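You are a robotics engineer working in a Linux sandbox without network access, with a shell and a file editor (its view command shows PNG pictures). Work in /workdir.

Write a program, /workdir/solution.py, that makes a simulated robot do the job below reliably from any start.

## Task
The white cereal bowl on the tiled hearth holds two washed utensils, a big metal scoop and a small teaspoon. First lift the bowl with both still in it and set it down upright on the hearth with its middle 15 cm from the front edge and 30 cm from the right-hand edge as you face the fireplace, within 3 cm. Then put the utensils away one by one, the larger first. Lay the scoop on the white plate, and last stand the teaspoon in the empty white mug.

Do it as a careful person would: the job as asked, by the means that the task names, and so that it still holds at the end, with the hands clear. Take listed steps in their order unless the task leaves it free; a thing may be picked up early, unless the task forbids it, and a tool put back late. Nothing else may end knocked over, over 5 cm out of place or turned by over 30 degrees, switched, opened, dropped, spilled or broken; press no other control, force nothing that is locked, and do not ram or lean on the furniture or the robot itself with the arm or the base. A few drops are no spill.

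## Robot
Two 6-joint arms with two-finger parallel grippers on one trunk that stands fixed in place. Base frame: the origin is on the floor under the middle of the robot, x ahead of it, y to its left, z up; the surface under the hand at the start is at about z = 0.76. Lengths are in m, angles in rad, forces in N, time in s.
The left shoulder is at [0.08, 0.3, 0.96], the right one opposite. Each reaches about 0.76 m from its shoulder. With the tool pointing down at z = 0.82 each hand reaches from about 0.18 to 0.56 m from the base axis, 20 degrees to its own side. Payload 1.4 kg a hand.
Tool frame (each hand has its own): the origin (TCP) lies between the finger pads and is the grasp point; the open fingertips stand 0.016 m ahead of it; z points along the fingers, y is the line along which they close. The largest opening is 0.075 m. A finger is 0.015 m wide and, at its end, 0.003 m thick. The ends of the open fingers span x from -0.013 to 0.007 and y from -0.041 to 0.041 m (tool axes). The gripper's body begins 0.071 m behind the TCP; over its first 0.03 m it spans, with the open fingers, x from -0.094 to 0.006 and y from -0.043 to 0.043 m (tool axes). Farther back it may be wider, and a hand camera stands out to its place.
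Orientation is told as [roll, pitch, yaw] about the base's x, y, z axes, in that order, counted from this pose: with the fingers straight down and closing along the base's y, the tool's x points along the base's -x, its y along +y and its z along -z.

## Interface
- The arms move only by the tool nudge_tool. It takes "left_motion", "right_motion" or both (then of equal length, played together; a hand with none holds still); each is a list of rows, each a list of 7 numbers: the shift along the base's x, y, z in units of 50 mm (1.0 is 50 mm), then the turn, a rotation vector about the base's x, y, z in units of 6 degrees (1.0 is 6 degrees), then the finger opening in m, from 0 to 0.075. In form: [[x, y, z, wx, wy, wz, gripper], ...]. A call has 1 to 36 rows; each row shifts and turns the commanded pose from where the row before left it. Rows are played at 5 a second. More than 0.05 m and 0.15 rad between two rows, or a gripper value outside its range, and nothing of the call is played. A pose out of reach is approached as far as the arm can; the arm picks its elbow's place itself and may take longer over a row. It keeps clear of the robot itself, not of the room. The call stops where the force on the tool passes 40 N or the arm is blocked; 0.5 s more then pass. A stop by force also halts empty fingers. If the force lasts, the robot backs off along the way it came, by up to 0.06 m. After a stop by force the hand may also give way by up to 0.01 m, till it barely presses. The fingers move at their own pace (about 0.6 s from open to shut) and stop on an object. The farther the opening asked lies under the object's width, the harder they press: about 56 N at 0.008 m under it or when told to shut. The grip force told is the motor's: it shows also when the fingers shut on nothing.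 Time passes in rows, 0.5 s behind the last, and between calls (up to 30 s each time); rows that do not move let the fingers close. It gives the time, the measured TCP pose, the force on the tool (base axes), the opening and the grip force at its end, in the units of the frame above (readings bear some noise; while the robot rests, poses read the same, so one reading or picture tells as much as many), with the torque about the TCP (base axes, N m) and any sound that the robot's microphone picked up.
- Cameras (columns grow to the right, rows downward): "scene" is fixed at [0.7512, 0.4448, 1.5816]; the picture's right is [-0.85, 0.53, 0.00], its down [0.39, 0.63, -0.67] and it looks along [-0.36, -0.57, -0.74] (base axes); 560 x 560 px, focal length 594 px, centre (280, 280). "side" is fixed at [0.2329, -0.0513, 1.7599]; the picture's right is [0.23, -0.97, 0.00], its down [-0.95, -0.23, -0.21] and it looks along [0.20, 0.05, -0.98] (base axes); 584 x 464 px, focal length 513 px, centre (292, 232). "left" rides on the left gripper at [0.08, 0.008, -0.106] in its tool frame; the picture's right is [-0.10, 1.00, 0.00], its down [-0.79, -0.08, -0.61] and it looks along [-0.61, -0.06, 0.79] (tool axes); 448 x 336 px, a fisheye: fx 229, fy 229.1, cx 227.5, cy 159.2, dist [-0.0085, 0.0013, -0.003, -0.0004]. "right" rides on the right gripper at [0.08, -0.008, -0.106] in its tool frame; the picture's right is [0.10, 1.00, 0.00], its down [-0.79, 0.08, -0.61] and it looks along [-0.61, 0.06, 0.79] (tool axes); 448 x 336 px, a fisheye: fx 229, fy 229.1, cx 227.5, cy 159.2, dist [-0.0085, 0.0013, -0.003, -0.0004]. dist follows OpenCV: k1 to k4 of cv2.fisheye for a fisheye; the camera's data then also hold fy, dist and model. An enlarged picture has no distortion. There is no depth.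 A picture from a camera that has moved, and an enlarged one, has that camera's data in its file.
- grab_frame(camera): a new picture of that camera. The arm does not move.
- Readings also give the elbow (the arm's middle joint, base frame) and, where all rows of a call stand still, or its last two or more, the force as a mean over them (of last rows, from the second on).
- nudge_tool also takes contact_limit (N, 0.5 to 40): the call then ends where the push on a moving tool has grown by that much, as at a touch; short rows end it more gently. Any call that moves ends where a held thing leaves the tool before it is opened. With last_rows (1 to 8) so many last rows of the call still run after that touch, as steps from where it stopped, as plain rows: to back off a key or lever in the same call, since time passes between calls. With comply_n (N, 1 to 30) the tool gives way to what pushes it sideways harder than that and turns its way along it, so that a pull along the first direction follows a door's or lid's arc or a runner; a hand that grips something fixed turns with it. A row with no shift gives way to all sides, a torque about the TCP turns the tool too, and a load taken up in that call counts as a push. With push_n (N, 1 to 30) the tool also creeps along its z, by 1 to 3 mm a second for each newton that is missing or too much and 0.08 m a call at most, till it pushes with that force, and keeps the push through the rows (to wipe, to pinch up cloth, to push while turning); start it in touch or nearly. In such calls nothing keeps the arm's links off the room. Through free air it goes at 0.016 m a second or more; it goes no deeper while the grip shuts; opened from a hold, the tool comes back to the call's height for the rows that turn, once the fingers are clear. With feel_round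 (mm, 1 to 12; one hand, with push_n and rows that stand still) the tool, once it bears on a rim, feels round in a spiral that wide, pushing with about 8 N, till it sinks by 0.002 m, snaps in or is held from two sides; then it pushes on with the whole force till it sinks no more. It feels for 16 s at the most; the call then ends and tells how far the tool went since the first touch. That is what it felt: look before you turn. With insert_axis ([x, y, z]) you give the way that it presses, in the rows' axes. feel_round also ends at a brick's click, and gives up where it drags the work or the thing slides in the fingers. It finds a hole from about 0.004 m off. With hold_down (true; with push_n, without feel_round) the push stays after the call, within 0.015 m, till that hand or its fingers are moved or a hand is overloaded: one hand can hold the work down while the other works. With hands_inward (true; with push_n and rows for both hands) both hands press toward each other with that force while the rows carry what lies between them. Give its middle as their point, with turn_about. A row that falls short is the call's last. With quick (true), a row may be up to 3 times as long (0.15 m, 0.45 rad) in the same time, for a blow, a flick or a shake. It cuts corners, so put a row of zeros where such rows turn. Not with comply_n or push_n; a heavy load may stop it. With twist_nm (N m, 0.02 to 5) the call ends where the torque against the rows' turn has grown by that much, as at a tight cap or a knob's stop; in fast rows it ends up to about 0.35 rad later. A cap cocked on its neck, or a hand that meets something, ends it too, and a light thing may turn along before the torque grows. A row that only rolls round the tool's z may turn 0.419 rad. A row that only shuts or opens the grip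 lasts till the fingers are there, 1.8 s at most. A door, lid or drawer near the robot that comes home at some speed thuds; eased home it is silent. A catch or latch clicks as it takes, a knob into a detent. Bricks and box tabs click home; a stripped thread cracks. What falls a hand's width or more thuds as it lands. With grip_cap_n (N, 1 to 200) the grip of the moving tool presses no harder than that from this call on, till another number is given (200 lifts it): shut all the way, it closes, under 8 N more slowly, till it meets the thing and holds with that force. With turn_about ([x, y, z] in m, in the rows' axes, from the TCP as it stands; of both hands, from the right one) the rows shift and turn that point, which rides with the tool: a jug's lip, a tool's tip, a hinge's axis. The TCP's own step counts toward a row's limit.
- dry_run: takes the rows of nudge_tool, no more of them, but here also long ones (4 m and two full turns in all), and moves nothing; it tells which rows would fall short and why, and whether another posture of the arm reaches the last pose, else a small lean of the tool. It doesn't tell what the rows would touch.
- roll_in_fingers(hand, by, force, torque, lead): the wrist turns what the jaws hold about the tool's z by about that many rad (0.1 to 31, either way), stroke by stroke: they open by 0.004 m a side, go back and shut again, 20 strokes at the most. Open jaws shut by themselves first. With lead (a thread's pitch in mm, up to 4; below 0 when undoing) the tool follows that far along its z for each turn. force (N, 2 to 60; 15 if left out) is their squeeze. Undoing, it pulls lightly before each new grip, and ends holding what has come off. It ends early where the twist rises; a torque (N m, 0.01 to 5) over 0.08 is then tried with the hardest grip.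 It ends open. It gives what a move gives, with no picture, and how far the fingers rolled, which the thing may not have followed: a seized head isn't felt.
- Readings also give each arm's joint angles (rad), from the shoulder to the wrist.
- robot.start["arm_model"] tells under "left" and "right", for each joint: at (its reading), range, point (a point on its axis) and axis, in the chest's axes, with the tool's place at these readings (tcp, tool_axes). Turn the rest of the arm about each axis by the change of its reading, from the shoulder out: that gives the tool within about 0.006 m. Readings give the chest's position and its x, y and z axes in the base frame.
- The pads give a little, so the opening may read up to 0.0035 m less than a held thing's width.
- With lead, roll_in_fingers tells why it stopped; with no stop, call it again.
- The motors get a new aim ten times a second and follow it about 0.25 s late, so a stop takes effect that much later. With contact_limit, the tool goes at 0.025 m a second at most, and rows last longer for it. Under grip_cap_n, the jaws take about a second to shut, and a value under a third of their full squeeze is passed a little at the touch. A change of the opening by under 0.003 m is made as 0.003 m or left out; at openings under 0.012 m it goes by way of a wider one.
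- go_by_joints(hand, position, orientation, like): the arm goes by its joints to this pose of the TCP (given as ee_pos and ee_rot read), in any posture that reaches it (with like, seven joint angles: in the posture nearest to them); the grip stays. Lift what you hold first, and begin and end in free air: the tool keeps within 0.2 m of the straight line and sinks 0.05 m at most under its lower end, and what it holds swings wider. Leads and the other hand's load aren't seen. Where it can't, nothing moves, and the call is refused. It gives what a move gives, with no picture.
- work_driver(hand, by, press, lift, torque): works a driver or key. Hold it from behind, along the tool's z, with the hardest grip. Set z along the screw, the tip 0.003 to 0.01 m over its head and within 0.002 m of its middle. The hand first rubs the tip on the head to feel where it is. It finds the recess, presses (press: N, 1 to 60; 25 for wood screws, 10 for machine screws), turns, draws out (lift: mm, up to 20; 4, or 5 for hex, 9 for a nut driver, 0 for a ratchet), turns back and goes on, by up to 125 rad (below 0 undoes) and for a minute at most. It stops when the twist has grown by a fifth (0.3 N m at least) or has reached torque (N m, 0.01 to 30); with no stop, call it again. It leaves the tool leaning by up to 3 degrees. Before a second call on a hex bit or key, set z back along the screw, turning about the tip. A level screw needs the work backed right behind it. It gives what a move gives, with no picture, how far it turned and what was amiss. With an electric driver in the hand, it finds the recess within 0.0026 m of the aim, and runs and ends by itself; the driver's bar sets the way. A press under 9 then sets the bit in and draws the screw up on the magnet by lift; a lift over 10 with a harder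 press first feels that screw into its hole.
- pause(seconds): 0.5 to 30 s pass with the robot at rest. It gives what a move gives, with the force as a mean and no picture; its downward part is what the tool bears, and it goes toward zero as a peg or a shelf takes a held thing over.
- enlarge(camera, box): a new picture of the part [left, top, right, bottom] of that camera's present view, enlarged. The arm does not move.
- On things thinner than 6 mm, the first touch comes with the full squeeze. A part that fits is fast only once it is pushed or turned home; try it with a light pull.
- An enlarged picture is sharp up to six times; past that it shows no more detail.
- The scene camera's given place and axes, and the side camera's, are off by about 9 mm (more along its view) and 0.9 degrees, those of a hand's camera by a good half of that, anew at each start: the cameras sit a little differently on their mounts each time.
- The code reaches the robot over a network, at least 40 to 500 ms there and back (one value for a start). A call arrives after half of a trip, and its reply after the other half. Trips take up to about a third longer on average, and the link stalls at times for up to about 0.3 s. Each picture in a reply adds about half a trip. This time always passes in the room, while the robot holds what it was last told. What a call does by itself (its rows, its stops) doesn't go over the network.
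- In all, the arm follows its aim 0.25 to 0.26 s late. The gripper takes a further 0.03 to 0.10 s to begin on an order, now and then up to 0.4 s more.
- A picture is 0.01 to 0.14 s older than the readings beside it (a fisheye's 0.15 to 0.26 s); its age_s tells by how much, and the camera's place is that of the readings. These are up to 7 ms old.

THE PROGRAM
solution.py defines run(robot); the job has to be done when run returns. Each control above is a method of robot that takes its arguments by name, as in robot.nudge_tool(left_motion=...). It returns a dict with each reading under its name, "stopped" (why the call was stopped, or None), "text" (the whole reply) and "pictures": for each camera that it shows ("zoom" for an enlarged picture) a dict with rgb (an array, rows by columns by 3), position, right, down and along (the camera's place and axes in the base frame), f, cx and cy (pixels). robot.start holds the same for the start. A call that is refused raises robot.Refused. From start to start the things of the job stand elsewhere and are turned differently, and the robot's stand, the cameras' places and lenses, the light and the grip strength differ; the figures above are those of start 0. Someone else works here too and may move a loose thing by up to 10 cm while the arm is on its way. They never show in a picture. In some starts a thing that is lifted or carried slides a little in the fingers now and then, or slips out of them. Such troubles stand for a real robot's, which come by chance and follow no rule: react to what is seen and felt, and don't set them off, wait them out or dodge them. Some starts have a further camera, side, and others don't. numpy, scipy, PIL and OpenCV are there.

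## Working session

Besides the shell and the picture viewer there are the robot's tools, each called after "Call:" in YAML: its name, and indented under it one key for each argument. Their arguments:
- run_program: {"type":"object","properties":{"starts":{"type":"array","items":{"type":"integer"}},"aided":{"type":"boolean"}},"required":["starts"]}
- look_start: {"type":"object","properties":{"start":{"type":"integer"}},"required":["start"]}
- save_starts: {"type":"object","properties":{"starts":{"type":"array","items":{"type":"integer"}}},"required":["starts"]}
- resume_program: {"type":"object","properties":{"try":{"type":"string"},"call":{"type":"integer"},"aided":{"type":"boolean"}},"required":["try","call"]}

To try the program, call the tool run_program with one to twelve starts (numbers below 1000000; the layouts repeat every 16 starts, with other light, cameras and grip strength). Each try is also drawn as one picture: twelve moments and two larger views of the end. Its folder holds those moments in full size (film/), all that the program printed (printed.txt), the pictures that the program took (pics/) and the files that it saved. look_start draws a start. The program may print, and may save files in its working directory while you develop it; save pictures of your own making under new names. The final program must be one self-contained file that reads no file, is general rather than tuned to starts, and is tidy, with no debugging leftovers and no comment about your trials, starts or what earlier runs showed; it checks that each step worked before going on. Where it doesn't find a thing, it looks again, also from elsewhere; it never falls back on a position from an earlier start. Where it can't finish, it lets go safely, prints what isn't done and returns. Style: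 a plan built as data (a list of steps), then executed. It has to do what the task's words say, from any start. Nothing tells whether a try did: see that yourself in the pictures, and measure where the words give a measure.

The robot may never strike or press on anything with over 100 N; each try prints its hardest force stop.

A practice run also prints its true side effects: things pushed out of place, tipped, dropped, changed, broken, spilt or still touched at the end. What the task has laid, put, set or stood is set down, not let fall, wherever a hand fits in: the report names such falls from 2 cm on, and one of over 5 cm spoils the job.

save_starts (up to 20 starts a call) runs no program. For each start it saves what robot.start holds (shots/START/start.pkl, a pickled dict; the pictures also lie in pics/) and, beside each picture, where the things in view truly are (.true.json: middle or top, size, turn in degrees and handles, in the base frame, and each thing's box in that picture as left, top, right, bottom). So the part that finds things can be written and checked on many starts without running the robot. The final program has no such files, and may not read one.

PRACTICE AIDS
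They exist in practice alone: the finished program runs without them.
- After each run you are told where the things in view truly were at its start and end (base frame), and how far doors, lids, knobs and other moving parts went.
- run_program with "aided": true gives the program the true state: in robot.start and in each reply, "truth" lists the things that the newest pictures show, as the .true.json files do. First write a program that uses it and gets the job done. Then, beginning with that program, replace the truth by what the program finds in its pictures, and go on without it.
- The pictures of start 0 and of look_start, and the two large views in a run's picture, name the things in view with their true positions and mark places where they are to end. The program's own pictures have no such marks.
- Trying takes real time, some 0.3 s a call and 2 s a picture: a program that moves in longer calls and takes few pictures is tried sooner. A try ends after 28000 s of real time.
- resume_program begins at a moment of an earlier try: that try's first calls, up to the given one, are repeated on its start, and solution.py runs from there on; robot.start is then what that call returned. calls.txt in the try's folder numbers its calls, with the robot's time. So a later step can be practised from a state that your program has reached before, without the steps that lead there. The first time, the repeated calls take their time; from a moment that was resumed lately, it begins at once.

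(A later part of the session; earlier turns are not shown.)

```bash
cd /workdir && cat src/m_job.py
```

```text
# ----------------------------------------------------------------------------- handling

UNFELT = 0.004  # fingers that shut farther than this don't tell whether they hold something


class Worker(Watcher):
    """Runs errands: takes a thing, carries it and sets it down, looking before and after each move."""

    def __init__(self, robot):
        super().__init__(robot)
        self.bowl_set_down = self.bowl_carried = False
        self.bowl_moves = 0

    def choose(self, errand):
        """The best way to run an errand, or None. The bowl is turned so that its utensils can be reached later."""
        arms = self.arms.values()
        if errand is not BOWL:
            return min(all_ways(arms, self.room, errand), key=lambda way: way.cost, default=None)
        best = None
        later = outlook(arms, self.room)
        places = bowl_at_goal(self.room)[0], np.minimum(later - later.min(), MAKESHIFT - 1)
        for way in all_ways(arms, self.room, BOWL, places, each=True)[:10]:
            if best and way.cost + 0.2 > best.cost:
                break
            start = self.room.things["bowl"] @ way.grasp
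            ends = shifted(np.array([start, way.place @ way.grasp]), BOWL.rise * UP)
            way.cost += self.route(way.arm, *ends, self.load_of(BOWL, start))[1]
            best = min(best or way, way, key=lambda way: way.cost)
        return best

    def load_of(self, errand, tool):
        riders = [name for name in errand.riders if self.room.within(name, errand.thing)]
        return {name: inverse(tool) @ self.room.things[name] for name in [errand.thing] + riders}

    def note_load(self, arm):
        self.room = self.room.having(**{name: arm.tool @ held for name, held in arm.load.items()})

    def look_close(self, arm, middle):
        """Pictures of a place from the fixed cameras and from the hand, which is set right by them."""
        hand = self.sight.view(arm.side)
        if not hand.placed:
            camera = place_on_things(hand, self.room.having(**dict.fromkeys(arm.load)).things)
            if camera is not None:
                hand.pose = camera
                arm.correct(camera)
        return self.sight.close_ups(middle, 0.15) + [hand]

    def take(self, errand, way):
        """Go to the thing, see that it is still there, close the fingers on it and lift it."""
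        arm, name = way.arm, errand.thing
        planned = self.room.things[name] @ way.grasp
        arm.opening = errand.opening
        self.travel(arm, backed_off(planned, STANDOFF))
        views, bowl = self.look_close(arm, self.room.middle(name)), self.room.middle("bowl")
        if name == "bowl" or self.room.within(name, "bowl"):
            if self.locate_crockery("bowl", views) is False or np.linalg.norm(self.room.middle("bowl") - bowl) > 0.012:
                raise Trouble("the bowl is no longer where it was")
        if name in UTENSILS:
            sighting = self.sight_utensil(name, views, self.room.middle(name), 0.03)
            if sighting.second < SECOND_VIEW:
                sighting = self.sight_utensil(name, views + self.witnesses[name], self.room.middle(name), 0.03)
            if not self.believe(name, sighting) and sighting.seen > 0.4:
                raise Trouble(f"the {LABELS[name]} is no longer where it was")
            way = next(iter(all_ways([arm], self.room, errand, near=planned)), None)
        if way is None or apart(planned, self.room.things[name] @ way.grasp) > 0.06:
            raise Trouble(f"the {LABELS[name]} lies otherwise than it seemed to")
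        grasp = self.room.things[name] @ way.grasp
        grasp = shifted(grasp, -0.002 * UP * (grasp[2, 3] < LEVEL + 0.02))  # let the tips touch the tiles
        stop = arm.reach(backed_off(grasp, STANDOFF - 0.02), within=0.004) or arm.reach(grasp, within=0.002)
        if stop or arm.miss(grasp) > 0.012:
            raise Trouble(stop or f"the fingers don't get to the {LABELS[name]}")
        arm.set_fingers(*np.arange(0.028, -0.001, -0.004).clip(0))
        if arm.width < errand.thinnest:
            raise Trouble(f"the fingers missed the {LABELS[name]}")
        start = arm.tool
        arm.hold(self.load_of(errand, start))
        stop = arm.lift(errand.rise)
        self.check_grip(errand, arm)
        low = arm.tool[2, 3] < start[2, 3] + errand.rise / 2
        if low or arm.width < errand.thinnest or arm.width < UNFELT and self.is_left_behind(name, arm):
            arm.hold({})
            arm.follow(line(arm.tool, start), GENTLE)
            raise Trouble(stop or f"the {LABELS[name]} doesn't come up with the fingers")
        return way

    def is_left_behind(self, name, arm):
        """Whether a utensil that should have come up with the fingers is seen to lie where it did."""
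        middle = self.room.middle(name)
        views = self.look_close(arm, middle)
        lying = find_lying(name, views, self.room.things, middle, 0.03)
        held = find_held(name, views, self.room.things, arm.tool, arm.load[name])
        moved = np.linalg.norm(carry(lying.at, SHAPES[name].middle[None]) - middle)
        return lying.beats(*CONVINCING[name]) and lying.score > held.score + 0.05 and moved < 0.025

    def check_grip(self, errand, arm):
        if arm.dropped or arm.width < errand.thinnest / 3:
            self.drop_load(arm, errand.thing)
            self.bowl_fell |= errand.thing == "bowl"
            raise Trouble(f"the {LABELS[errand.thing]} is out of the fingers")

    def drop_load(self, arm, name):
        """The hand is empty: reckon that the thing lies under it, till it is seen again."""
        self.note_load(arm)
        at = self.room.things[name]
        at = pose(turn(np.arctan2(at[1, 0], at[0, 0]) * UP), at[:3, 3]) if name == "bowl" else at
        errand = replace(BOWL, thing=name, riders=tuple(arm.load))
        self.room = after_errand(self.room, errand, rested(at, name, self.room.things))
        arm.hold({})

    def sight_load(self, errand, arm, views):
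        """See how the thing sits in the fingers. Returns the sighting, if it can be believed."""
        name = errand.thing
        self.note_load(arm)
        sighting = find_held(name, views, self.room.things, arm.tool, arm.load[name])
        if not sighting.beats(*CONVINCING_HELD[name]) and min(sighting.score, sighting.second) < 0.13:
            return None
        self.room = after_errand(self.room, replace(errand, riders=tuple(arm.load)), sighting.at)
        arm.load = {name: inverse(arm.tool) @ self.room.things[name] for name in arm.load}
        return sighting

    def look_round(self, errand, arm, arrived):
        """See how the load is held and where the crockery stands; in doubt, the other hand looks too.

        Returns the crockery that isn't found. Once arrived, it takes more to be sure of the load and its place.
        """
        name = errand.thing
        self.check_grip(errand, arm)
        self.note_load(arm)
        views, overview = self.look_close(arm, self.room.middle(name)), self.sight.overview()
        for turns in range(4):
            sighting = self.sight_load(errand, arm, views)
            found = {other: self.locate_crockery(other, views + overview)
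                     for other in sorted(self.room.things.keys() - {name, *UTENSILS})}
            missed = [other for other in CROCKERY if found.get(other) is False]
            wanted = missed.copy()
            if arrived and not found.get(errand.onto, True):
                wanted.append(errand.onto)
            if arrived and (not sighting or name == "spoon" and sighting.second < SECOND_VIEW):
                wanted.append(name)
            if not wanted or turns == 3:
                return missed
            views += self.peer(self.room.middle(wanted[0]), turns)

    def bring(self, errand, arm, wished=None):
        """Carry what the hand holds to the errand's place, if may be with the tool as wished, and set it down."""
        name, taken = errand.thing, inverse(arm.load[errand.thing])
        for _ in range(5):
            arrived = wished is not None and arm.miss(shifted(wished, errand.descent * UP)) < 0.04
            missed = self.look_round(errand, arm, arrived)
            if missed and errand.onto:
                raise Trouble(f"the {LABELS[missed[0]]} is not to be seen")
            # A bowl that has drooped in the fingers rights itself again as it is set down.
            grasps = line(inverse(arm.load[name]), taken, 3)[:3 if name == "bowl" else 1]
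            places, costs = errand.places(self.room.having(**dict.fromkeys(arm.load)))
            if wished is not None:
                costs = costs + (60 if name == "bowl" else 25) * apart(wished, places @ grasps[0])
            held = replace(errand, riders=tuple(arm.load), roomy=0.0)
            ways = best_ways(arm, self.room, held, grasps, np.arange(len(grasps)), places, costs)
            if not ways:
                raise Trouble(f"the {LABELS[name]} can't be put down as it is held")
            wished = ways[0].place @ ways[0].grasp
            above = shifted(wished, errand.descent * UP)
            if arrived and arm.miss(above) < 0.03:
                return self.set_down(errand, arm, wished)
            self.travel(arm, above)
        raise Trouble(f"the {LABELS[name]} doesn't get to its place")

    def set_down(self, errand, arm, tool):
        """Lower the load till it rests, hand its weight over, let go and draw back."""
        stop = arm.reach(shifted(tool, 0.85 * errand.descent * UP), within=0.004)
        stop = stop or arm.reach(shifted(tool, 0.002 * UP), within=0.003)
        self.check_grip(errand, arm)
        if arm.miss(tool) > 0.018:
            raise Trouble(stop or f"the {LABELS[errand.thing]} doesn't get down")
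        arm.bearing = False
        arm.follow(line(arm.tool, tool), GENTLE)
        self.let_go(errand, arm)

    def let_go(self, errand, arm):
        self.note_load(arm)
        if "bowl" in arm.load:
            self.drop_load(arm, "bowl")
        arm.hold({})
        arm.set_fingers(*np.minimum(arm.width + np.array([0.004, 0.008, 1]), errand.opening))
        arm.follow(line(arm.tool, backed_off(arm.tool, STANDOFF)), STEADY)

    def unburden(self, errand, arm, grasp):
        """After trouble, put down whatever the hand still holds, at worst where it was taken, and draw back."""
        name = errand.thing
        with contextlib.suppress(Trouble):
            if arm.load:
                if self.room.having(**dict.fromkeys(arm.load)).load_gaps(arm.tool, arm.load) < 0.015:
                    arm.reach(shifted(arm.tool, errand.descent * UP), within=0.01)
                return self.bring(errand.aside(), arm)
        if arm.load:
            with contextlib.suppress(Trouble):
                self.travel(arm, shifted(grasp, errand.rise * UP))
            arm.bearing = False
            down = rested(arm.tool @ arm.load[name], name, self.room.things) @ inverse(arm.load[name])
            arm.follow(line(arm.tool, down), GENTLE)
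        self.let_go(errand, arm)

    def detours(self, errand):
        """What can be done first where no grasp suits both ends of an errand: the thing is laid down handier."""
        if errand is BOWL:
            return [BOWL.aside()]
        arms = self.arms.values()
        detours = [halfway(arms, errand.aside(), errand)]
        if errand.thing == "scoop":
            detours.append(replace(detours[0], grasps=wall_grasps(), opening=0.026, thinnest=-1))
        elif errand is SPOON:
            detours.insert(0, halfway(arms, SPOON_TO_BOWL, errand))
        return detours + ([BOWL] if self.room.within(errand.thing, "bowl") else [])

    def run_errand(self, wanted):
        for errand in [wanted] + self.detours(wanted):
            way = self.choose(errand)
            if way:
                break
        else:
            raise Trouble(f"neither hand can take the {LABELS[wanted.thing]}")
        grasp = self.room.things[errand.thing] @ way.grasp
        try:
            way = self.take(errand, way)
            self.bring(errand, way.arm, way.place @ way.grasp)
            self.bowl_set_down = errand is BOWL
            self.bowl_fell &= errand.thing != "bowl"
        except (Trouble, self.robot.Refused):
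            self.room.failed_grasps.append(grasp)
            self.unburden(errand, way.arm, grasp)
            raise
        finally:
            if not way.arm.load:
                self.park(way.arm)

    def review(self):
        """See how things stand. The bowl counts as carried once it was set down with both utensils in it."""
        if self.room.hearth is None:
            self.survey()
        self.take_stock()
        self.bowl_carried |= self.bowl_set_down and all(self.holds(name, "bowl") for name in UTENSILS)
        self.bowl_moves += self.bowl_set_down
        self.bowl_set_down = False

    def holds(self, name, support):
        return self.room.within(name, support) if name in self.room.things else support == "bowl"

    def bowl_is_placed(self):
        off = carry(inverse(self.room.hearth), self.room.middle("bowl")[None])[0] - GOAL
        return self.bowl_carried and np.hypot(*off[:2]) < 0.02

    def bowl_is_handy(self):
        """Whether there is no call to turn the bowl, once placed, before the first utensil is taken out."""
        if self.bowl_moves != 1 or not self.room.within("scoop", "bowl"):
            return True
        now = awkwardness(self.arms.values(), self.room)
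        return now < ROUNDABOUT or now < outlook(self.arms.values(), self.room).min() + 3


# ----------------------------------------------------------------------------- the plan

@dataclass
class Step:
    words: str
    errand: Errand
    is_done: Callable


PLAN = [
    Step("have the bowl upright", BOWL.aside(), lambda worker: worker.room.things["bowl"][2, 2] > 0.93),
    Step("have the teaspoon in the bowl", SPOON_TO_BOWL,
         lambda worker: worker.bowl_carried or worker.holds("spoon", "bowl")),
    Step("have the scoop in the bowl", SCOOP_TO_BOWL,
         lambda worker: worker.bowl_carried or worker.holds("scoop", "bowl")),
    Step("set the bowl down at its place", BOWL, Worker.bowl_is_placed),
    Step("turn the bowl so that the hands get at the utensils", BOWL, Worker.bowl_is_handy),
    Step("lay the scoop on the plate", SCOOP, lambda worker: worker.holds("scoop", "plate")),
    Step("stand the teaspoon in the mug", SPOON, lambda worker: worker.holds("spoon", "mug")),
]
MOST_ROUNDS, MOST_TROUBLES_IN_A_ROW = 14, 5


def run(robot):
    """Look, do the first step that isn't done, and so on till all are."""
    worker, left, troubles = Worker(robot), PLAN, 0
    for rounds in range(MOST_ROUNDS + 1):
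        try:
            worker.review()
            left = [step for step in PLAN if not step.is_done(worker)]
            if not left or rounds == MOST_ROUNDS:
                break
            worker.run_errand(left[0].errand)
            troubles = 0
        except (Trouble, robot.Refused) as trouble:
            print(f"Trouble: {trouble}.")
            troubles += 1
            if troubles == MOST_TROUBLES_IN_A_ROW:
                break
    print("Not done: " + "; ".join(step.words for step in left) + "." if left else "All done.")
```

```bash
cd /workdir && cat src/h_grasps.py
```

```text
# ----------------------------------------------------------------------------- ways to hold things and put them down

BOWL_RADIUS, BOWL_HEIGHT, WALL_SLOPE = 0.0735, 0.068, 21 * DEG
GOAL = np.array([0.15, 0.30, 0])  # from the front edge, from the right-hand edge
STANDOFF = 0.06
UPSIDE_DOWN = 5  # the cost of laying a utensil down on its hollow
ROUNDABOUT = 8  # the cost of a utensil that no hand can put away in one go
MAKESHIFT = 10  # the cost of a place that is kept back for a thing that has shifted in the fingers


def frames(y, z, place):
    return pose(np.stack([np.cross(y, z), y, z], -1), place)


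def rim_grasps():
    """Pinches on the bowl's wall, all round the rim, more or less slanted along it; and their costs.

    Where the fingers' broad side dips onto the rim, the pads bear badly.
    """
    around, slant, flip = combinations(np.arange(0, 360, 10) * DEG, np.arange(-80, 81, 10) * DEG, [1, -1]).T
    normal = heading(around) * np.cos(WALL_SLOPE) - UP * np.sin(WALL_SLOPE)
    down = -heading(around) * np.sin(WALL_SLOPE) - UP * np.cos(WALL_SLOPE)
    along = np.einsum("nij,nj->ni", turn(normal * slant[:, None]), down)
    place = heading(around) * BOWL_RADIUS + UP * BOWL_HEIGHT + 0.011 * down
    grasps = frames(normal * flip[:, None], along, place) @ pose(np.eye(3), (0.005, 0, 0))
    return grasps, slant ** 2 + 15 * np.maximum(grasps[:, 2, 0], 0)


def handle_grasps(stations, leans, rolls, shallow):
    """Pinches across a handle that runs along x, leaning along it and rolled round it; their costs and rolls.

    The shallow ones, with the very fingertips, are for a handle that lies close over something.
    """
    choices = combinations(stations, np.array(leans) * DEG, np.array(rolls) * DEG, [1, -1], [0, shallow])
    x, lean, roll, flip, back = choices[(choices[:, 4] == 0) | (np.abs(choices[:, 1]) < 45 * DEG)].T
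    axes = turn(roll[:, None] * [1, 0, 0]) @ turn(lean[:, None] * [0, 1, 0])
    place = x[:, None] * [1, 0, 0] + back[:, None] * axes[:, :, 2]
    costs = 0.3 * lean ** 2 + 20 * np.abs(x - stations[0]) + 1.2 * (back > 0)
    return frames(axes[:, :, 1] * flip[:, None], -axes[:, :, 2], place), costs, roll


def scoop_grasps():
    grasps, costs, roll = handle_grasps([0.045, 0.055, 0.065], range(-60, 71, 10), range(-180, 180, 15), 0.006)
    return grasps, costs + 0.2 * np.minimum(np.abs(roll), 1.5)


def wall_grasps():
    """Pinches on the scoop's side walls, for when its handle is out of reach."""
    grasps, costs, roll = handle_grasps([-0.04, -0.07, -0.1], range(-70, 71, 10), [-45, -30, -15, 15, 30, 45], 0.004)
    return shifted(grasps, 0.012 * UP - np.outer(np.sign(roll), [0, 0.036, 0])), costs + roll ** 2


def spoon_grasps():
    rolls = [r + side for side in (0, 180) for r in range(-45, 46, 15)]
    grasps, costs, roll = handle_grasps([-0.045, -0.035, -0.053], range(-70, 71, 10), rolls, 0.0125)
    return shifted(grasps, 0.003 * UP), costs + 2 * np.sin(roll) ** 2


SPINS = np.arange(-180, 180, 15) * DEG


def rested(poses, name, things):
    """The poses moved up or down till the thing just touches what is under it."""
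    surface = SHAPES[name].surface
    points = carry(poses, surface[::len(surface) // 400 + 1])
    others = {other: at for other, at in things.items() if other != name}
    return shifted(poses, (ground(points, others, 0.003) - points[..., 2]).max(-1)[..., None] * UP)


def any_side_up(name, things, poses, costs):
    """These places at rest on what is under them; for a utensil also rolled over, or a little short of rest."""
    rolls = {"scoop": [0, 15, -15, 30, -30, 150, -150, 180], "spoon": range(-135, 181, 45)}.get(name, [0])
    roll, short = combinations(rolls, [0, 0.011] if name in UTENSILS else [0]).T[..., None]
    poses = rested(poses @ pose(turn(roll * [DEG, 0, 0]), np.zeros(3))[:, None], name, things)
    costs = costs + UPSIDE_DOWN * np.abs(roll) / 180 + MAKESHIFT * ((roll % 180 > 0) | (short > 0)) + 300 * short
    return shifted(poses, short[..., None] * UP).reshape(-1, 4, 4), costs.ravel()


def laid(name, room, support, dips, offsets):
    """A utensil on a piece of crockery: with any heading, dipping and set off along its x."""
    spin, dip, offset = combinations(SPINS, np.array(dips) * DEG, offsets).T
    poses = pose(turn(spin[:, None] * UP) @ turn(dip[:, None] * [0, 1, 0]),
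                 room.things[support][:3, 3] + heading(spin) * offset[:, None])
    return any_side_up(name, room.things, poses, 8 * (dip - dip[0]) ** 2 + 10 * np.abs(offset - offset[0]))


def bowl_at_goal(room):
    return room.hearth @ pose(turn(SPINS[:, None] * UP), GOAL), np.zeros(len(SPINS))


def scoop_on_plate(room):
    return laid("scoop", room, "plate", [0, -6, -14], [0.045, 0.03])


def scoop_in_bowl(room):
    return laid("scoop", room, "bowl", [0, -6], [0.045])


def spoon_in_bowl(room):
    return laid("spoon", room, "bowl", [27], [-0.022])


def spoon_in_mug(room):
    """The teaspoon on its tip, upright or leaning toward the rim; if the hand needs room, just off the bottom."""
    choices = combinations(SPINS, np.array([0, 14, 23, 31]) * DEG, SPINS[::3], [0, 0.006, 0.012])
    spin, lean, toward, short = choices[(choices[:, 1] > 0) | (choices[:, 2] == SPINS[0])].T
    axes = turn(heading(toward) * lean[:, None]) @ turn(spin[:, None] * UP) @ turn(np.array([0, np.pi / 2, 0]))
    tips = room.things["mug"][:3, 3] + axes[:, :, 0] * [0.043, 0.043, 0] + (0.009 + short[:, None]) * UP
    costs = 2 * lean + 200 * short + MAKESHIFT * ((lean > 15 * DEG) | (short > 0)) + 20 * np.maximum(lean - 0.3, 0)
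    return pose(axes, tips - 0.07 * axes[:, :, 0]), costs


def free_places(room, name):
    """Clear places on the hearth, the best of them where both arms get at them."""
    x, y, spin = combinations(np.arange(0.35, 0.8, 0.05), np.arange(-0.4, 0.41, 0.05), SPINS[::2]).T
    poses = rested(pose(turn(spin[:, None] * UP), np.c_[x, y, 0 * x]), name, {})
    inside = carry(inverse(room.hearth) @ poses, SHAPES[name].balls[:, :3])[..., :2].min((1, 2)) > 0.02
    gaps = room.having(**{name: None}).load_gaps(poses, {name: np.eye(4)}, floor=False)
    costs = 3 * np.hypot(x - 0.5, y) + 30 * np.maximum(0.05 - gaps, 0) + BARRED * (~inside | (gaps < 0.012))
    best = np.argsort(costs)[:min(200, np.sum(costs < BARRED))]
    return any_side_up(name, {}, poses[best], costs[best])


@dataclass
class Errand:
    """How one thing is taken and where it goes."""
    thing: str
    grasps: tuple  # poses of the tool in the thing's frame, and their costs
    places: Callable  # gives poses for the thing in a room, and their costs
    opening: float  # of the fingers, coming and going
    thinnest: float  # fingers that shut farther than this have no good hold
    rise: float  # straight up after the grasp
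    descent: float  # straight down at the place
    onto: str = None  # the crockery that takes it
    riders: tuple = ()
    roomy: float = 0.08  # least distance of a joint from its limit

    def aside(self):
        """The same thing, put down wherever there is room."""
        return replace(self, places=lambda room: free_places(room, self.thing), descent=0.03, onto=None)


BOWL = Errand("bowl", rim_grasps(), bowl_at_goal, 0.04, 0.0065, 0.03, 0.03, riders=("scoop", "spoon"))
SCOOP = Errand("scoop", scoop_grasps(), scoop_on_plate, 0.045, 0.008, 0.045, 0.04, onto="plate")
SPOON = Errand("spoon", spoon_grasps(), spoon_in_mug, 0.03, -1, 0.045, 0.105, onto="mug")
SCOOP_TO_BOWL = replace(SCOOP, places=scoop_in_bowl, onto="bowl")
SPOON_TO_BOWL = replace(SPOON, places=spoon_in_bowl, descent=0.05, onto="bowl")


def backed_off(tools, distance):
    """The poses drawn back along the fingers and upward, in the plane between the pads."""
    upward = UP - tools[..., 2:3, 1] * tools[..., :3, 1]
    return shifted(tools, unit(upward - tools[..., :3, 2]) * distance)


def handling_costs(arm, room, errand, tools, lift):
    """How awkward it is to have the hand at these poses, to draw it back and to lift it; inf where it can't be."""
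    flat = tools.reshape(-1, 4, 4)
    costs = np.full(len(flat), np.inf)
    margins = arm.link.joints(flat)[1]
    left = np.flatnonzero((margins > -0.8) & (flat[:, 2, 2] < 0.35))
    margins, gaps = np.ones(len(flat)), np.ones(len(flat))
    checks = [(0, 0), (0, lift), (STANDOFF, 0), (0.015, 0), (0.035, 0), (0, lift / 2)]
    for back, up in checks[:3]:
        margins[left] = np.minimum(margins[left], arm.margin(shifted(backed_off(flat[left], back), up * UP)))
        left = left[margins[left] > errand.roomy]
    for back, up in checks:
        if len(left):
            way = shifted(backed_off(flat[left], back), up * UP)
            around = room.having(**dict.fromkeys((errand.thing,) + errand.riders)) if up else room
            gaps[left] = np.minimum(gaps[left], around.arm_gaps(arm, way, errand.opening))
            left = left[gaps[left] > 0.004]
    costs[left] = 3 * np.maximum(0.35 - margins[left], 0) + 80 * np.maximum(0.014 - gaps[left], 0)
    return costs.reshape(tools.shape[:-2])


@dataclass
class Way:
    """One way to run an errand."""
    cost: float
    arm: Arm
    grasp: np.ndarray
    place: np.ndarray


def best_ways(arm, room, errand, grasps, grasp_costs, places, place_costs, each=False):
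    """The cheapest pairs of a grasp and a place, cheapest first; with each, the cheapest pair for each place."""
    without = room.having(**dict.fromkeys((errand.thing,) + errand.riders))
    before, _ = arm.link.joints(room.things[errand.thing] @ grasps)
    tools = places[:, None] @ grasps
    after, margins = arm.link.joints(tools)
    bounds = grasp_costs + place_costs[:, None] + 0.06 * np.abs(after - before).sum(-1)
    bounds[margins < -0.8] = np.inf
    costs = np.full(bounds.shape, np.inf)
    while True:
        bounds[bounds >= (costs.min(1, keepdims=True) if each else costs.min() + 0.15)] = np.inf
        batch = np.argsort(bounds, axis=None)[:min(600, np.isfinite(bounds).sum())]
        if not len(batch):
            break
        batch = np.unravel_index(batch, bounds.shape)
        costs[batch] = bounds[batch] + handling_costs(arm, without, errand, tools[batch], errand.descent)
        bounds[batch] = np.inf
    pairs = zip(range(len(costs)), costs.argmin(1)) if each else \
        zip(*np.unravel_index(np.argsort(costs, axis=None)[:12], costs.shape))
    return [Way(costs[p, g], arm, grasps[g], places[p]) for p, g in pairs if np.isfinite(costs[p, g])]


def apart(a, b):
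    """How far poses lie apart; a turn counts by what it moves 0.1 m away."""
    return sizes(step_between(a, b)) @ [1, 0.1]


def all_ways(arms, room, errand, places=None, each=False, near=None):
    """Ways to take a thing from where it is to one of the places, cheapest first; near is a wished-for grasp."""
    grasps, grasp_costs = errand.grasps
    tools, ways = room.things[errand.thing] @ grasps, []
    places, place_costs = places or errand.places(room)
    places = places[place_costs < MAKESHIFT], place_costs[place_costs < MAKESHIFT]
    grasp_costs = grasp_costs + 1.5 * (1 + tools[:, 2, 2]) ** 2 + (0 if near is None else 25 * apart(near, tools))
    grasp_costs += sum(0.7 * (apart(failed, tools) < 0.035) for failed in room.failed_grasps)
    for arm in arms:
        costs = grasp_costs + handling_costs(arm, room, errand, tools, errand.rise)
        if errand.thing == "bowl":
            costs += 12 * np.maximum(sizes(arm.sag(tools, {"bowl": inverse(grasps)}))[:, 1] - 0.11, 0)
        ok = np.flatnonzero(np.isfinite(costs))
        if len(ok) and len(places[0]):
            ways += best_ways(arm, room, errand, grasps[ok], costs[ok], *places, each=each)
    return sorted(ways, key=lambda way: way.cost)


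def after_errand(room, errand, place):
    """The room once the thing is at place, and what rides in it too."""
    move = place @ inverse(room.things[errand.thing])
    return room.having(**{name: move @ room.things[name] for name in (errand.thing,) + errand.riders
                          if name in room.things})


def halfway(arms, first, errand):
    """The errand first, with its best places, either side up, rated by how well errand can be run from them."""
    def places(room):
        poses, costs = first.places(room)
        later, order = np.full(len(costs), MAKESHIFT, float), np.argsort(costs)
        for k in {*order[:36], *order[costs[order] >= UPSIDE_DOWN][:24]}:
            ways = all_ways(arms, room.having(**{errand.thing: poses[k]}), errand)
            later[k] = min(ways[0].cost, 3) if ways else MAKESHIFT
        return poses, costs + later
    return replace(first, places=places)


def awkwardness(arms, room):
    """How awkward it is to put away the utensils that lie in the bowl."""
    cost = 0
    for errand in (SCOOP, SPOON):
        if room.within(errand.thing, "bowl"):
            ways = all_ways(arms, room, errand)
            cost += min(ways[0].cost, ROUNDABOUT - 2) if ways else ROUNDABOUT
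            room = room.having(**{errand.thing: None})
    return cost


def outlook(arms, room):
    """For each heading of the bowl at its goal, how awkward the rest is then, if need be with a further turn."""
    costs = [awkwardness(arms, after_errand(room, BOWL, place)) for place in bowl_at_goal(room)[0]]
    costs = (costs + np.maximum(np.roll(costs, 1), np.roll(costs, -1))) / 2  # the utensils may shift on the way
    return np.min(costs + 3 * (SPINS != SPINS[:, None]) + np.abs(wrapped(SPINS - SPINS[:, None])), 1)
```

```bash
cd /workdir && cat src/f_arm.py src/g_room.py
```

```text
# ----------------------------------------------------------------------------- one arm

WIDE = 0.075
# How far the readings may be off: joint zeros, the arm's mount, the hand's mount, sag of the joints.
FLAW_SPREAD = np.array([0.02] * 6 + [0.015] * 3 + [0.012] * 3 + [0.008] * 3 + [0.01] * 3
                       + [0.003] * 3 + [0.01] * 3)
LINK_MASSES = np.array([0, 1.4, 1.0, 0.45, 0.4, 0.6])
STIFFNESS = np.array([90, 90, 90, 10, 10, 10])  # of the joints, N m / rad
WEIGHTS = {"bowl": (4.0, (0, 0, 0.03)), "scoop": (0.9, (-0.03, 0, 0)), "spoon": (0.2, (0, 0, 0))}  # N, and where
MOST_LEAD = np.repeat([0.018, 0.07], 3)
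FRICTION = 0.012  # how far the joints' friction lets the hand trail
BRISK, EASY, STEADY, GENTLE = (0.04, 0.12), (0.025, 0.08), (0.014, 0.05), (0.006, 0.025)  # shift and turn per row


def line(start, end, count=12):
    """Poses from start to end, shifting and turning evenly."""
    return nudged(start, np.linspace(0, 1, count)[:, None] * step_between(start, end))


def sizes(step):
    """Length of the shift and angle of the turn."""
    return np.linalg.norm(step.reshape(step.shape[:-1] + (2, 3)), axis=-1)


def paced(aims, pace):
    """One pose for each row along these aims, easing in and out."""
    steps = step_between(aims[:-1], aims[1:])
    effort = np.r_[0, np.cumsum(np.max(sizes(steps) / pace, -1) + 1e-9)]
    rows = np.arange(1, int(effort[-1]) + 5)
    speed = np.minimum(np.minimum(rows, rows[::-1]) / 4, 1)
    stops = np.interp(np.cumsum(speed) / speed.sum() * effort[-1], effort, np.arange(len(aims)))
    whole = np.minimum(stops.astype(int), len(steps) - 1)
    return nudged(aims[whole], steps[whole] * (stops - whole)[:, None])


class Arm:
    """Keeps apart what an arm is told (aim), what it reads (read) and where its fingers truly are (tool)."""

    def __init__(self, robot, side):
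        self.robot, self.side = robot, side
        self.link = Linkage(robot.start["arm_model"][side], np.array(robot.start["chest position"]))
        self.note(robot.start)
        self.aim, self.opening = self.read, WIDE
        self.mount = inverse(self.read) @ View(robot.start["pictures"][side]).told
        self.fingers = np.eye(4)
        self.information, self.evidence = np.diag(FLAW_SPREAD ** -2.0), np.zeros(len(FLAW_SPREAD))
        self.flaws, self.leftover = np.zeros(len(FLAW_SPREAD)), np.zeros(6)
        self.hold({})

    def hold(self, load):
        """Reckon with these things in the hand (name: pose in the tool frame)."""
        self.load, self.bearing, self.dropped = load, bool(load), False

    def note(self, reply):
        self.read = read_pose(reply, self.side)
        self.width = reply[self.side + "_width"]

    def _effects(self, read):
        """How each of the arm's flaws moves the hand away from a read pose."""
        points, axes = self.link.hinges(self.link.joints(read)[0])
        tcp, rotation = read[..., None, :3, 3], np.swapaxes(read[..., :3, :3], -1, -2)
        by_joint = np.concatenate([np.cross(axes, tcp - points), axes], -1)
        palm = carry(read, np.array([[-0.044, 0, -0.09]]))
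        middles = np.concatenate([(points[..., :3, :] + points[..., 1:4, :]) / 2, points[..., 4:, :], palm], -2)
        levers = middles[..., None, :, :] - points[..., :, None, :]
        weights = -9.8 * np.triu(np.tile(LINK_MASSES, (6, 1)))[..., None] * UP
        torques = np.sum(np.cross(levers, weights).sum(-2) * axes, -1, keepdims=True)
        room, none = np.eye(3) + 0 * rotation, 0 * rotation
        parts = [(room, none), (np.cross(room, tcp - self.link.base), room), (rotation, none), (none, rotation)]
        rows = [by_joint] + [np.concatenate(part, -1) for part in parts] + [by_joint * torques]
        return np.swapaxes(np.concatenate(rows, -2), -1, -2)

    def _error(self, read):
        return self._effects(read) @ self.flaws + self.leftover

    @property
    def camera(self):
        return nudged(self.read, self._error(self.read)) @ self.mount

    @property
    def tool(self):
        return self.truly(self.read)

    def truly(self, read):
        """Where the fingers are at these readings."""
        return nudged(read, self._error(read)) @ self.fingers

    def doubt(self):
        """Spread of the camera's angle, as far as the flaws are still unknown."""
        effects = self._effects(self.read)
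        return np.sqrt(np.trace((effects @ np.linalg.solve(self.information, effects.T))[3:, 3:]))

    def learn(self, camera, information):
        """Take in where a picture showed the hand's camera to be."""
        seen, effects = step_between(self.read, camera @ inverse(self.mount)), self._effects(self.read)
        lever = np.eye(6)
        lever[:3, 3:] = np.cross(np.eye(3), self.read[:3, 3] - camera[:3, 3]).T
        blur = lever @ np.linalg.inv(information) @ lever.T
        whim = np.diag([0.001] * 3 + [0.004] * 3) ** 2 * (16 if self.load else 1)
        weight = np.linalg.inv(blur + whim)
        if not self.load:
            self.information += effects.T @ weight @ effects
            self.evidence += effects.T @ weight @ seen
            self.flaws = np.linalg.solve(self.information, self.evidence)
        self.leftover = whim @ weight @ (seen - effects @ self.flaws)

    def correct(self, camera):
        """Take the hand's camera to be here for now, without learning from it."""
        self.leftover = step_between(self.read, camera @ inverse(self.mount)) - self._effects(self.read) @ self.flaws

    def reading_for(self, tool):
        """What the arm reads when its fingers are at tool."""
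        nominal = tool @ inverse(self.fingers)
        return nudged(nominal, -self._error(nudged(nominal, -self._error(nominal))))

    def sag(self, read, load=None):
        """How far the weight of a load (by default the one it bears) pulls the soft arm from its aim."""
        joints = self.link.joints(read)[0]
        points, axes = self.link.hinges(joints)
        torques = np.zeros(joints.shape)
        for name, held in (load or self.load).items() if load or self.bearing else ():
            weight, middle = WEIGHTS[name]
            torques += np.sum(np.cross(carry(read @ held, np.array([middle])) - points, -weight * UP) * axes, -1)
        return step_between(self.link.tool(joints - torques / STIFFNESS), self.link.tool(joints))

    def margin(self, tool):
        """How far within the joints' limits a stack of poses lies."""
        margin = self.link.joints(tool)[1]
        near = (margin > -0.8) & (margin < 0.6)
        if near.any():
            margin[near] = self.link.joints(nudged(tool[near] @ inverse(self.fingers),
                                                   -self._error(tool[near])))[1]
        return margin

    def balls(self, tool, opening):
        """Balls (x, y, z, radius) that cover the hand, the wrist and the forearm."""
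        hand = hand_balls(opening)
        points, _ = self.link.hinges(self.link.joints(tool)[0])
        limbs = np.einsum("bk,...kj->...bj", LIMB_BALLS[:, :6], points)
        middles = np.concatenate([carry(tool, hand[:, :3]), limbs], -2)
        radii = np.broadcast_to(np.r_[hand[:, 3], LIMB_BALLS[:, 6]], middles.shape[:-1])
        return np.concatenate([middles, radii[..., None]], -1)

    def play(self, aims):
        """Send the arm through these aims, one to a row. Returns why it stopped early, or None."""
        steps = step_between(np.r_[[self.aim], aims[:-1]], aims) / np.repeat([0.05, 6 * DEG], 3)
        rows = np.c_[steps, np.full(len(steps), self.opening)].tolist()
        reply = self.robot.nudge_tool(**{self.side + "_motion": rows})
        self.note(reply)
        self.aim = aims[-1]
        if reply["stopped"]:
            self.dropped |= "left the tool" in reply["stopped"]
            self.bearing &= not self.dropped
            self.aim_anew(reply[self.side + "_joint angles"])
        return reply["stopped"]

    def aim_anew(self, joints):
        """After a stop the aim is no longer known: set one that holds the arm where it is."""
        self.aim = nudged(self.read, -self.sag(self.read))
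        angles = Rotation.from_matrix(self.aim[:3, :3] @ FINGERS_DOWN).as_euler("xyz")
        with contextlib.suppress(self.robot.Refused):
            self.note(self.robot.go_by_joints(hand=self.side, position=self.aim[:3, 3].tolist(),
                                              orientation=angles.tolist(), like=list(joints)))

    def follow(self, path, pace, keep_lead=False):
        """Move the fingers along a path that begins about where they are, easing in and out.

        The aim runs ahead of the soft arm; keep_lead keeps that lead, for a move that goes on the same way.
        """
        reads = self.reading_for(path[1:])
        lead = np.clip(step_between(self.read, self.aim) + self.sag(self.read), -MOST_LEAD, MOST_LEAD) * keep_lead
        rows = paced(np.r_[[self.aim], nudged(reads, lead - self.sag(reads))], pace)
        if len(rows) <= 36:
            return self.play(rows)
        half = len(path) // 2
        return self.follow(path[:half + 1], pace) or self.follow(path[half:], pace)

    def lift(self, height):
        """Take up a load's weight and raise it. Returns why it stopped early, or None.

        An arm that rests far under its aim counts as blocked, so the aim eases back as far as friction allows.
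        """
        goal, over = self.reading_for(shifted(self.tool, height * UP)), FRICTION
        for _ in range(3):
            sag = self.sag(goal)
            top = shifted(nudged(goal, -sag), over * UP)
            rest = nudged(top, np.r_[-2 * FRICTION * UP, 0.2 * sag[3:]])
            rows = paced(np.array([self.aim, nudged(self.read, -sag), top]), GENTLE)
            stop = self.play(np.r_[rows[-31:], [top], line(top, rest, 4)])
            short = goal[2, 3] - self.read[2, 3]
            if stop or short < 0.008:
                break
            over += short
        return stop

    def miss(self, tool):
        """Distance from a pose; a turn counts by what it moves 0.1 m away."""
        return np.max(sizes(step_between(self.tool, tool)) * [1, 0.1])

    def reach(self, tool, within):
        """Go straight to a pose, making up on the way for what the arm trails."""
        way = line(self.tool, tool)
        short = np.clip(1 - 0.015 / max(self.miss(tool), 1e-6), 0, 1)
        stop = self.follow(line(way[0], way[int(short * 11)]), GENTLE) if short > 0.3 else None
        for _ in range(3):
            if stop or self.miss(tool) < within:
                break
            stop = self.follow(line(self.tool, tool), GENTLE, keep_lead=True)
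        return stop

    def set_fingers(self, *openings):
        """Go through these openings, one to a row, with the arm at rest."""
        self.opening = openings[-1]
        rows = [[0.0] * 6 + [float(opening)] for opening in openings + openings[-1:] * 2]
        reply = self.robot.nudge_tool(**{self.side + "_motion": rows})
        self.note(reply)
        if reply["stopped"]:
            self.aim_anew(reply[self.side + "_joint angles"])
            self.note(self.robot.nudge_tool(**{self.side + "_motion": rows[-3:]}))

# ----------------------------------------------------------------------------- room to move

LEVEL = 0.76
TRUNK = np.array([(-0.15, -0.42, 0), (0.12, 0.42, 0.88)])
SAFE = 0.03  # distance to keep on the way
BARRED = 20  # the cost of what must not be done


class Room:
    """What is known to stand on the hearth: the job's things, and whatever else as a table of distances."""

    LOW, HIGH, CELL = np.array([0.0, -0.8, LEVEL]), np.array([1.15, 0.8, LEVEL + 0.4]), 0.01

    def __init__(self):
        self.things, self.hearth, self.failed_grasps = {}, None, []
        self.clutter = np.ones((2, 2, 2), np.float32)

    def having(self, **things):
        """The same room with things elsewhere, or gone (None)."""
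        other = copy.copy(self)
        other.things = {name: at for name, at in {**self.things, **things}.items() if at is not None}
        return other

    def middle(self, name):
        return carry(self.things[name], SHAPES[name].middle[None])[0]

    def within(self, name, support):
        """Whether a utensil's middle is well inside the rim of a piece of crockery."""
        if name not in self.things or support not in self.things:
            return False
        offset = self.middle(name) - self.things[support][:3, 3]
        return np.hypot(*offset[:2]) < {"bowl": 0.065, "plate": 0.055, "mug": 0.036}[support] and offset[2] > 0.012

    def gaps(self, balls, spare=None, floor=True):
        """Free distance round each ball; spare holds balls of the other arm."""
        points = balls[..., :3]
        gaps = np.linalg.norm(points - np.clip(points, *TRUNK), axis=-1)
        if floor:
            gaps = np.minimum(gaps, points[..., 2] - LEVEL)
        gaps = np.minimum(gaps, table_values(self.clutter, (points - self.LOW) / self.CELL))
        for name, at in self.things.items():
            gaps = np.minimum(gaps, SHAPES[name].distance(at, points))
        if spare is not None:
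            gaps = np.minimum(gaps, cKDTree(spare[:, :3]).query(points, distance_upper_bound=0.2)[0] - 0.07)
        return gaps - balls[..., 3]

    def arm_gaps(self, arm, tools, opening, spare=None):
        """Free distance round the arm at these poses; the fingertips may come closer than the rest."""
        balls = arm.balls(tools, opening)
        tips = np.linalg.norm(balls[..., :3] - tools[..., None, :3, 3], axis=-1) < opening / 2 + 0.015
        return (self.gaps(balls, spare) + 0.005 * tips)[..., :-len(UPPER_ARM_BALLS)].min(-1)

    def load_gaps(self, tools, load, floor=True):
        """Free distance round the things that a hand carries (name: pose in the tool frame)."""
        gaps = np.ones(tools.shape[:-2])
        for name, held in load.items():
            balls = SHAPES[name].balls
            middles = carry(tools @ held, balls[:, :3])
            cover = np.concatenate([middles, 0 * middles[..., :1] + balls[:, 3:]], -1)
            gaps = np.minimum(gaps, self.gaps(cover, floor=floor).min(-1))
        return gaps


def ground(points, things, wider=0.0):
    """Height of what lies under these points: hearth, plate or bowl, the last two so much wider."""
    height = np.full(points.shape[:-1], LEVEL)
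    for name, profile in (("plate", PLATE_PROFILE), ("bowl", BOWL_PROFILE)):
        if name in things:
            radius, top = np.array(profile).T
            local = (points - things[name][:3, 3]) @ things[name][:3, :3]
            out = np.hypot(local[..., 0], local[..., 1])
            above = np.interp(out, radius, top + 0.002) - local[..., 2]
            height = np.where(out < radius[-1] + wider, np.maximum(height, points[..., 2] + above), height)
    return height


def path_risks(paths, gaps):
    """How badly paths keep their distance, wherever their ends allow it; BARRED or more if they come too close."""
    steps = np.linalg.norm(np.diff(paths[..., :3, 3], axis=1), axis=-1)
    run = np.concatenate([0 * steps[:, :1], np.cumsum(steps, 1)], 1)
    wanted = np.minimum(gaps[:, :1] + 0.15 * run, gaps[:, -1:] + 0.15 * (run[:, -1:] - run))
    lack = np.maximum(np.minimum(wanted, SAFE) - gaps, 0).max(1)
    return 60 * lack + 3000 * lack ** 2 + BARRED * (np.minimum(wanted - 0.006, SAFE / 2) > gaps).any(1)


def free_route(arm, room, start, end, load, spare):
    """A path on which the joints run evenly from start to end, with a detour if need be; and its cost."""
    first, last = arm.link.joints(arm.reading_for(np.array([start, end])))[0]
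    low = np.minimum.reduce([arm.link.low + 0.08, first, last])
    high = np.maximum.reduce([arm.link.high - 0.08, first, last])
    share = np.linspace(0, 1, 31)[:, None]
    rng = np.random.default_rng(0)
    best = None, np.inf
    for size in (0.25, 0.5, 0.9, 0.5, 0.9):
        detours = size * rng.normal(size=(60, 2, 1, 6)) * rng.uniform(0, 1, (60, 1, 1, 1)) * [0.5, 1, 1, 1, 1, 0.7]
        detours[:12] = 0
        detours[:12, 0, 0, 1] = -size * np.linspace(0, 1.5, 12)
        joints = np.clip(first + share * (last - first) + detours[:, 0] * np.sin(np.pi * share) ** 0.8
                         + 0.4 * detours[:, 1] * np.sin(2 * np.pi * share), low, high)
        reads = arm.link.tool(joints)
        paths = arm.truly(reads)
        gaps = np.minimum(room.arm_gaps(arm, paths, arm.opening, spare), room.load_gaps(paths, load))
        astray = np.abs(arm.link.joints(reads)[0] - joints).max((1, 2)) > 0.05
        astray |= joints[..., 2].min(1) < min(LEAST_BEND, first[2], last[2]) - 0.05
        costs = path_risks(paths, gaps) + np.linalg.norm(detours, axis=(1, 3))[:, 0] + BARRED * astray
        best = min(best, (paths[costs.argmin()], costs.min()), key=lambda pair: pair[1])
        if best[1] < 2 * size:
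            break
    return best


def level_route(arm, room, start, end, load, spare):
    """A path that keeps the bowl level, as low and straight as the room allows; and its cost."""
    middle = pose(np.eye(3), load["bowl"][:3, 3])
    share = np.linspace(0, 1, 31)[:, None]
    travel = np.clip((share - 0.07) / 0.86, 0, 1)
    once, twice, axes = np.sin(np.pi * travel), np.sin(2 * np.pi * travel), np.eye(6)
    bends = np.array([np.clip(np.minimum(share, 1 - share) / 0.2, 0, 1) * axes[2], once * axes[0], once * axes[1],
                      once * axes[5], twice * axes[0], twice * axes[1]])
    whole = step_between(start @ middle, end @ middle)

    def paths_for(detours, way):
        steps = travel * way + np.tensordot(np.c_[np.abs(detours[:, 0]), detours[:, 1:]], bends, 1)
        return nudged(start @ middle, steps) @ inverse(middle)

    def costs_of(detours, way):
        paths = paths_for(detours, way)
        margins = arm.margin(paths)
        short = min(0.05, margins[0, 0] - 0.03, margins[0, -1] - 0.03) - margins.min(1)
        short = np.maximum(short, np.abs(np.diff(arm.link.joints(paths)[0], axis=1)).max((1, 2)) - 0.5)
        costs, ok = 2 * BARRED + short, short < 0
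        if ok.any():
            gaps = np.minimum(room.arm_gaps(arm, paths[ok], 0.01, spare), room.load_gaps(paths[ok], load, floor=False))
            costs[ok] = path_risks(paths[ok], gaps)
        return costs + np.abs(detours) @ [70, 1.5, 1.5, 0.3, 2, 2]

    rough = combinations([0, 0.04, 0.08], [-0.12, -0.06, 0, 0.06], [-0.1, -0.05, 0, 0.05, 0.1], [-0.6, 0, 0.6], 0, 0)
    best = None, np.inf
    for way in [whole, whole - 2 * np.pi * np.sign(whole[5]) * axes[5]][:1 + (abs(whole[5]) > 2.2)]:
        detour, top = climb(lambda detours: -costs_of(detours, way), rough[costs_of(rough, way).argmin()],
                            [0.015, 0.02, 0.02, 0.25, 0.015, 0.015], rounds=3, crowd=48)
        best = min(best, (paths_for(detour[None], way)[0], -top), key=lambda pair: pair[1])
    return best
```

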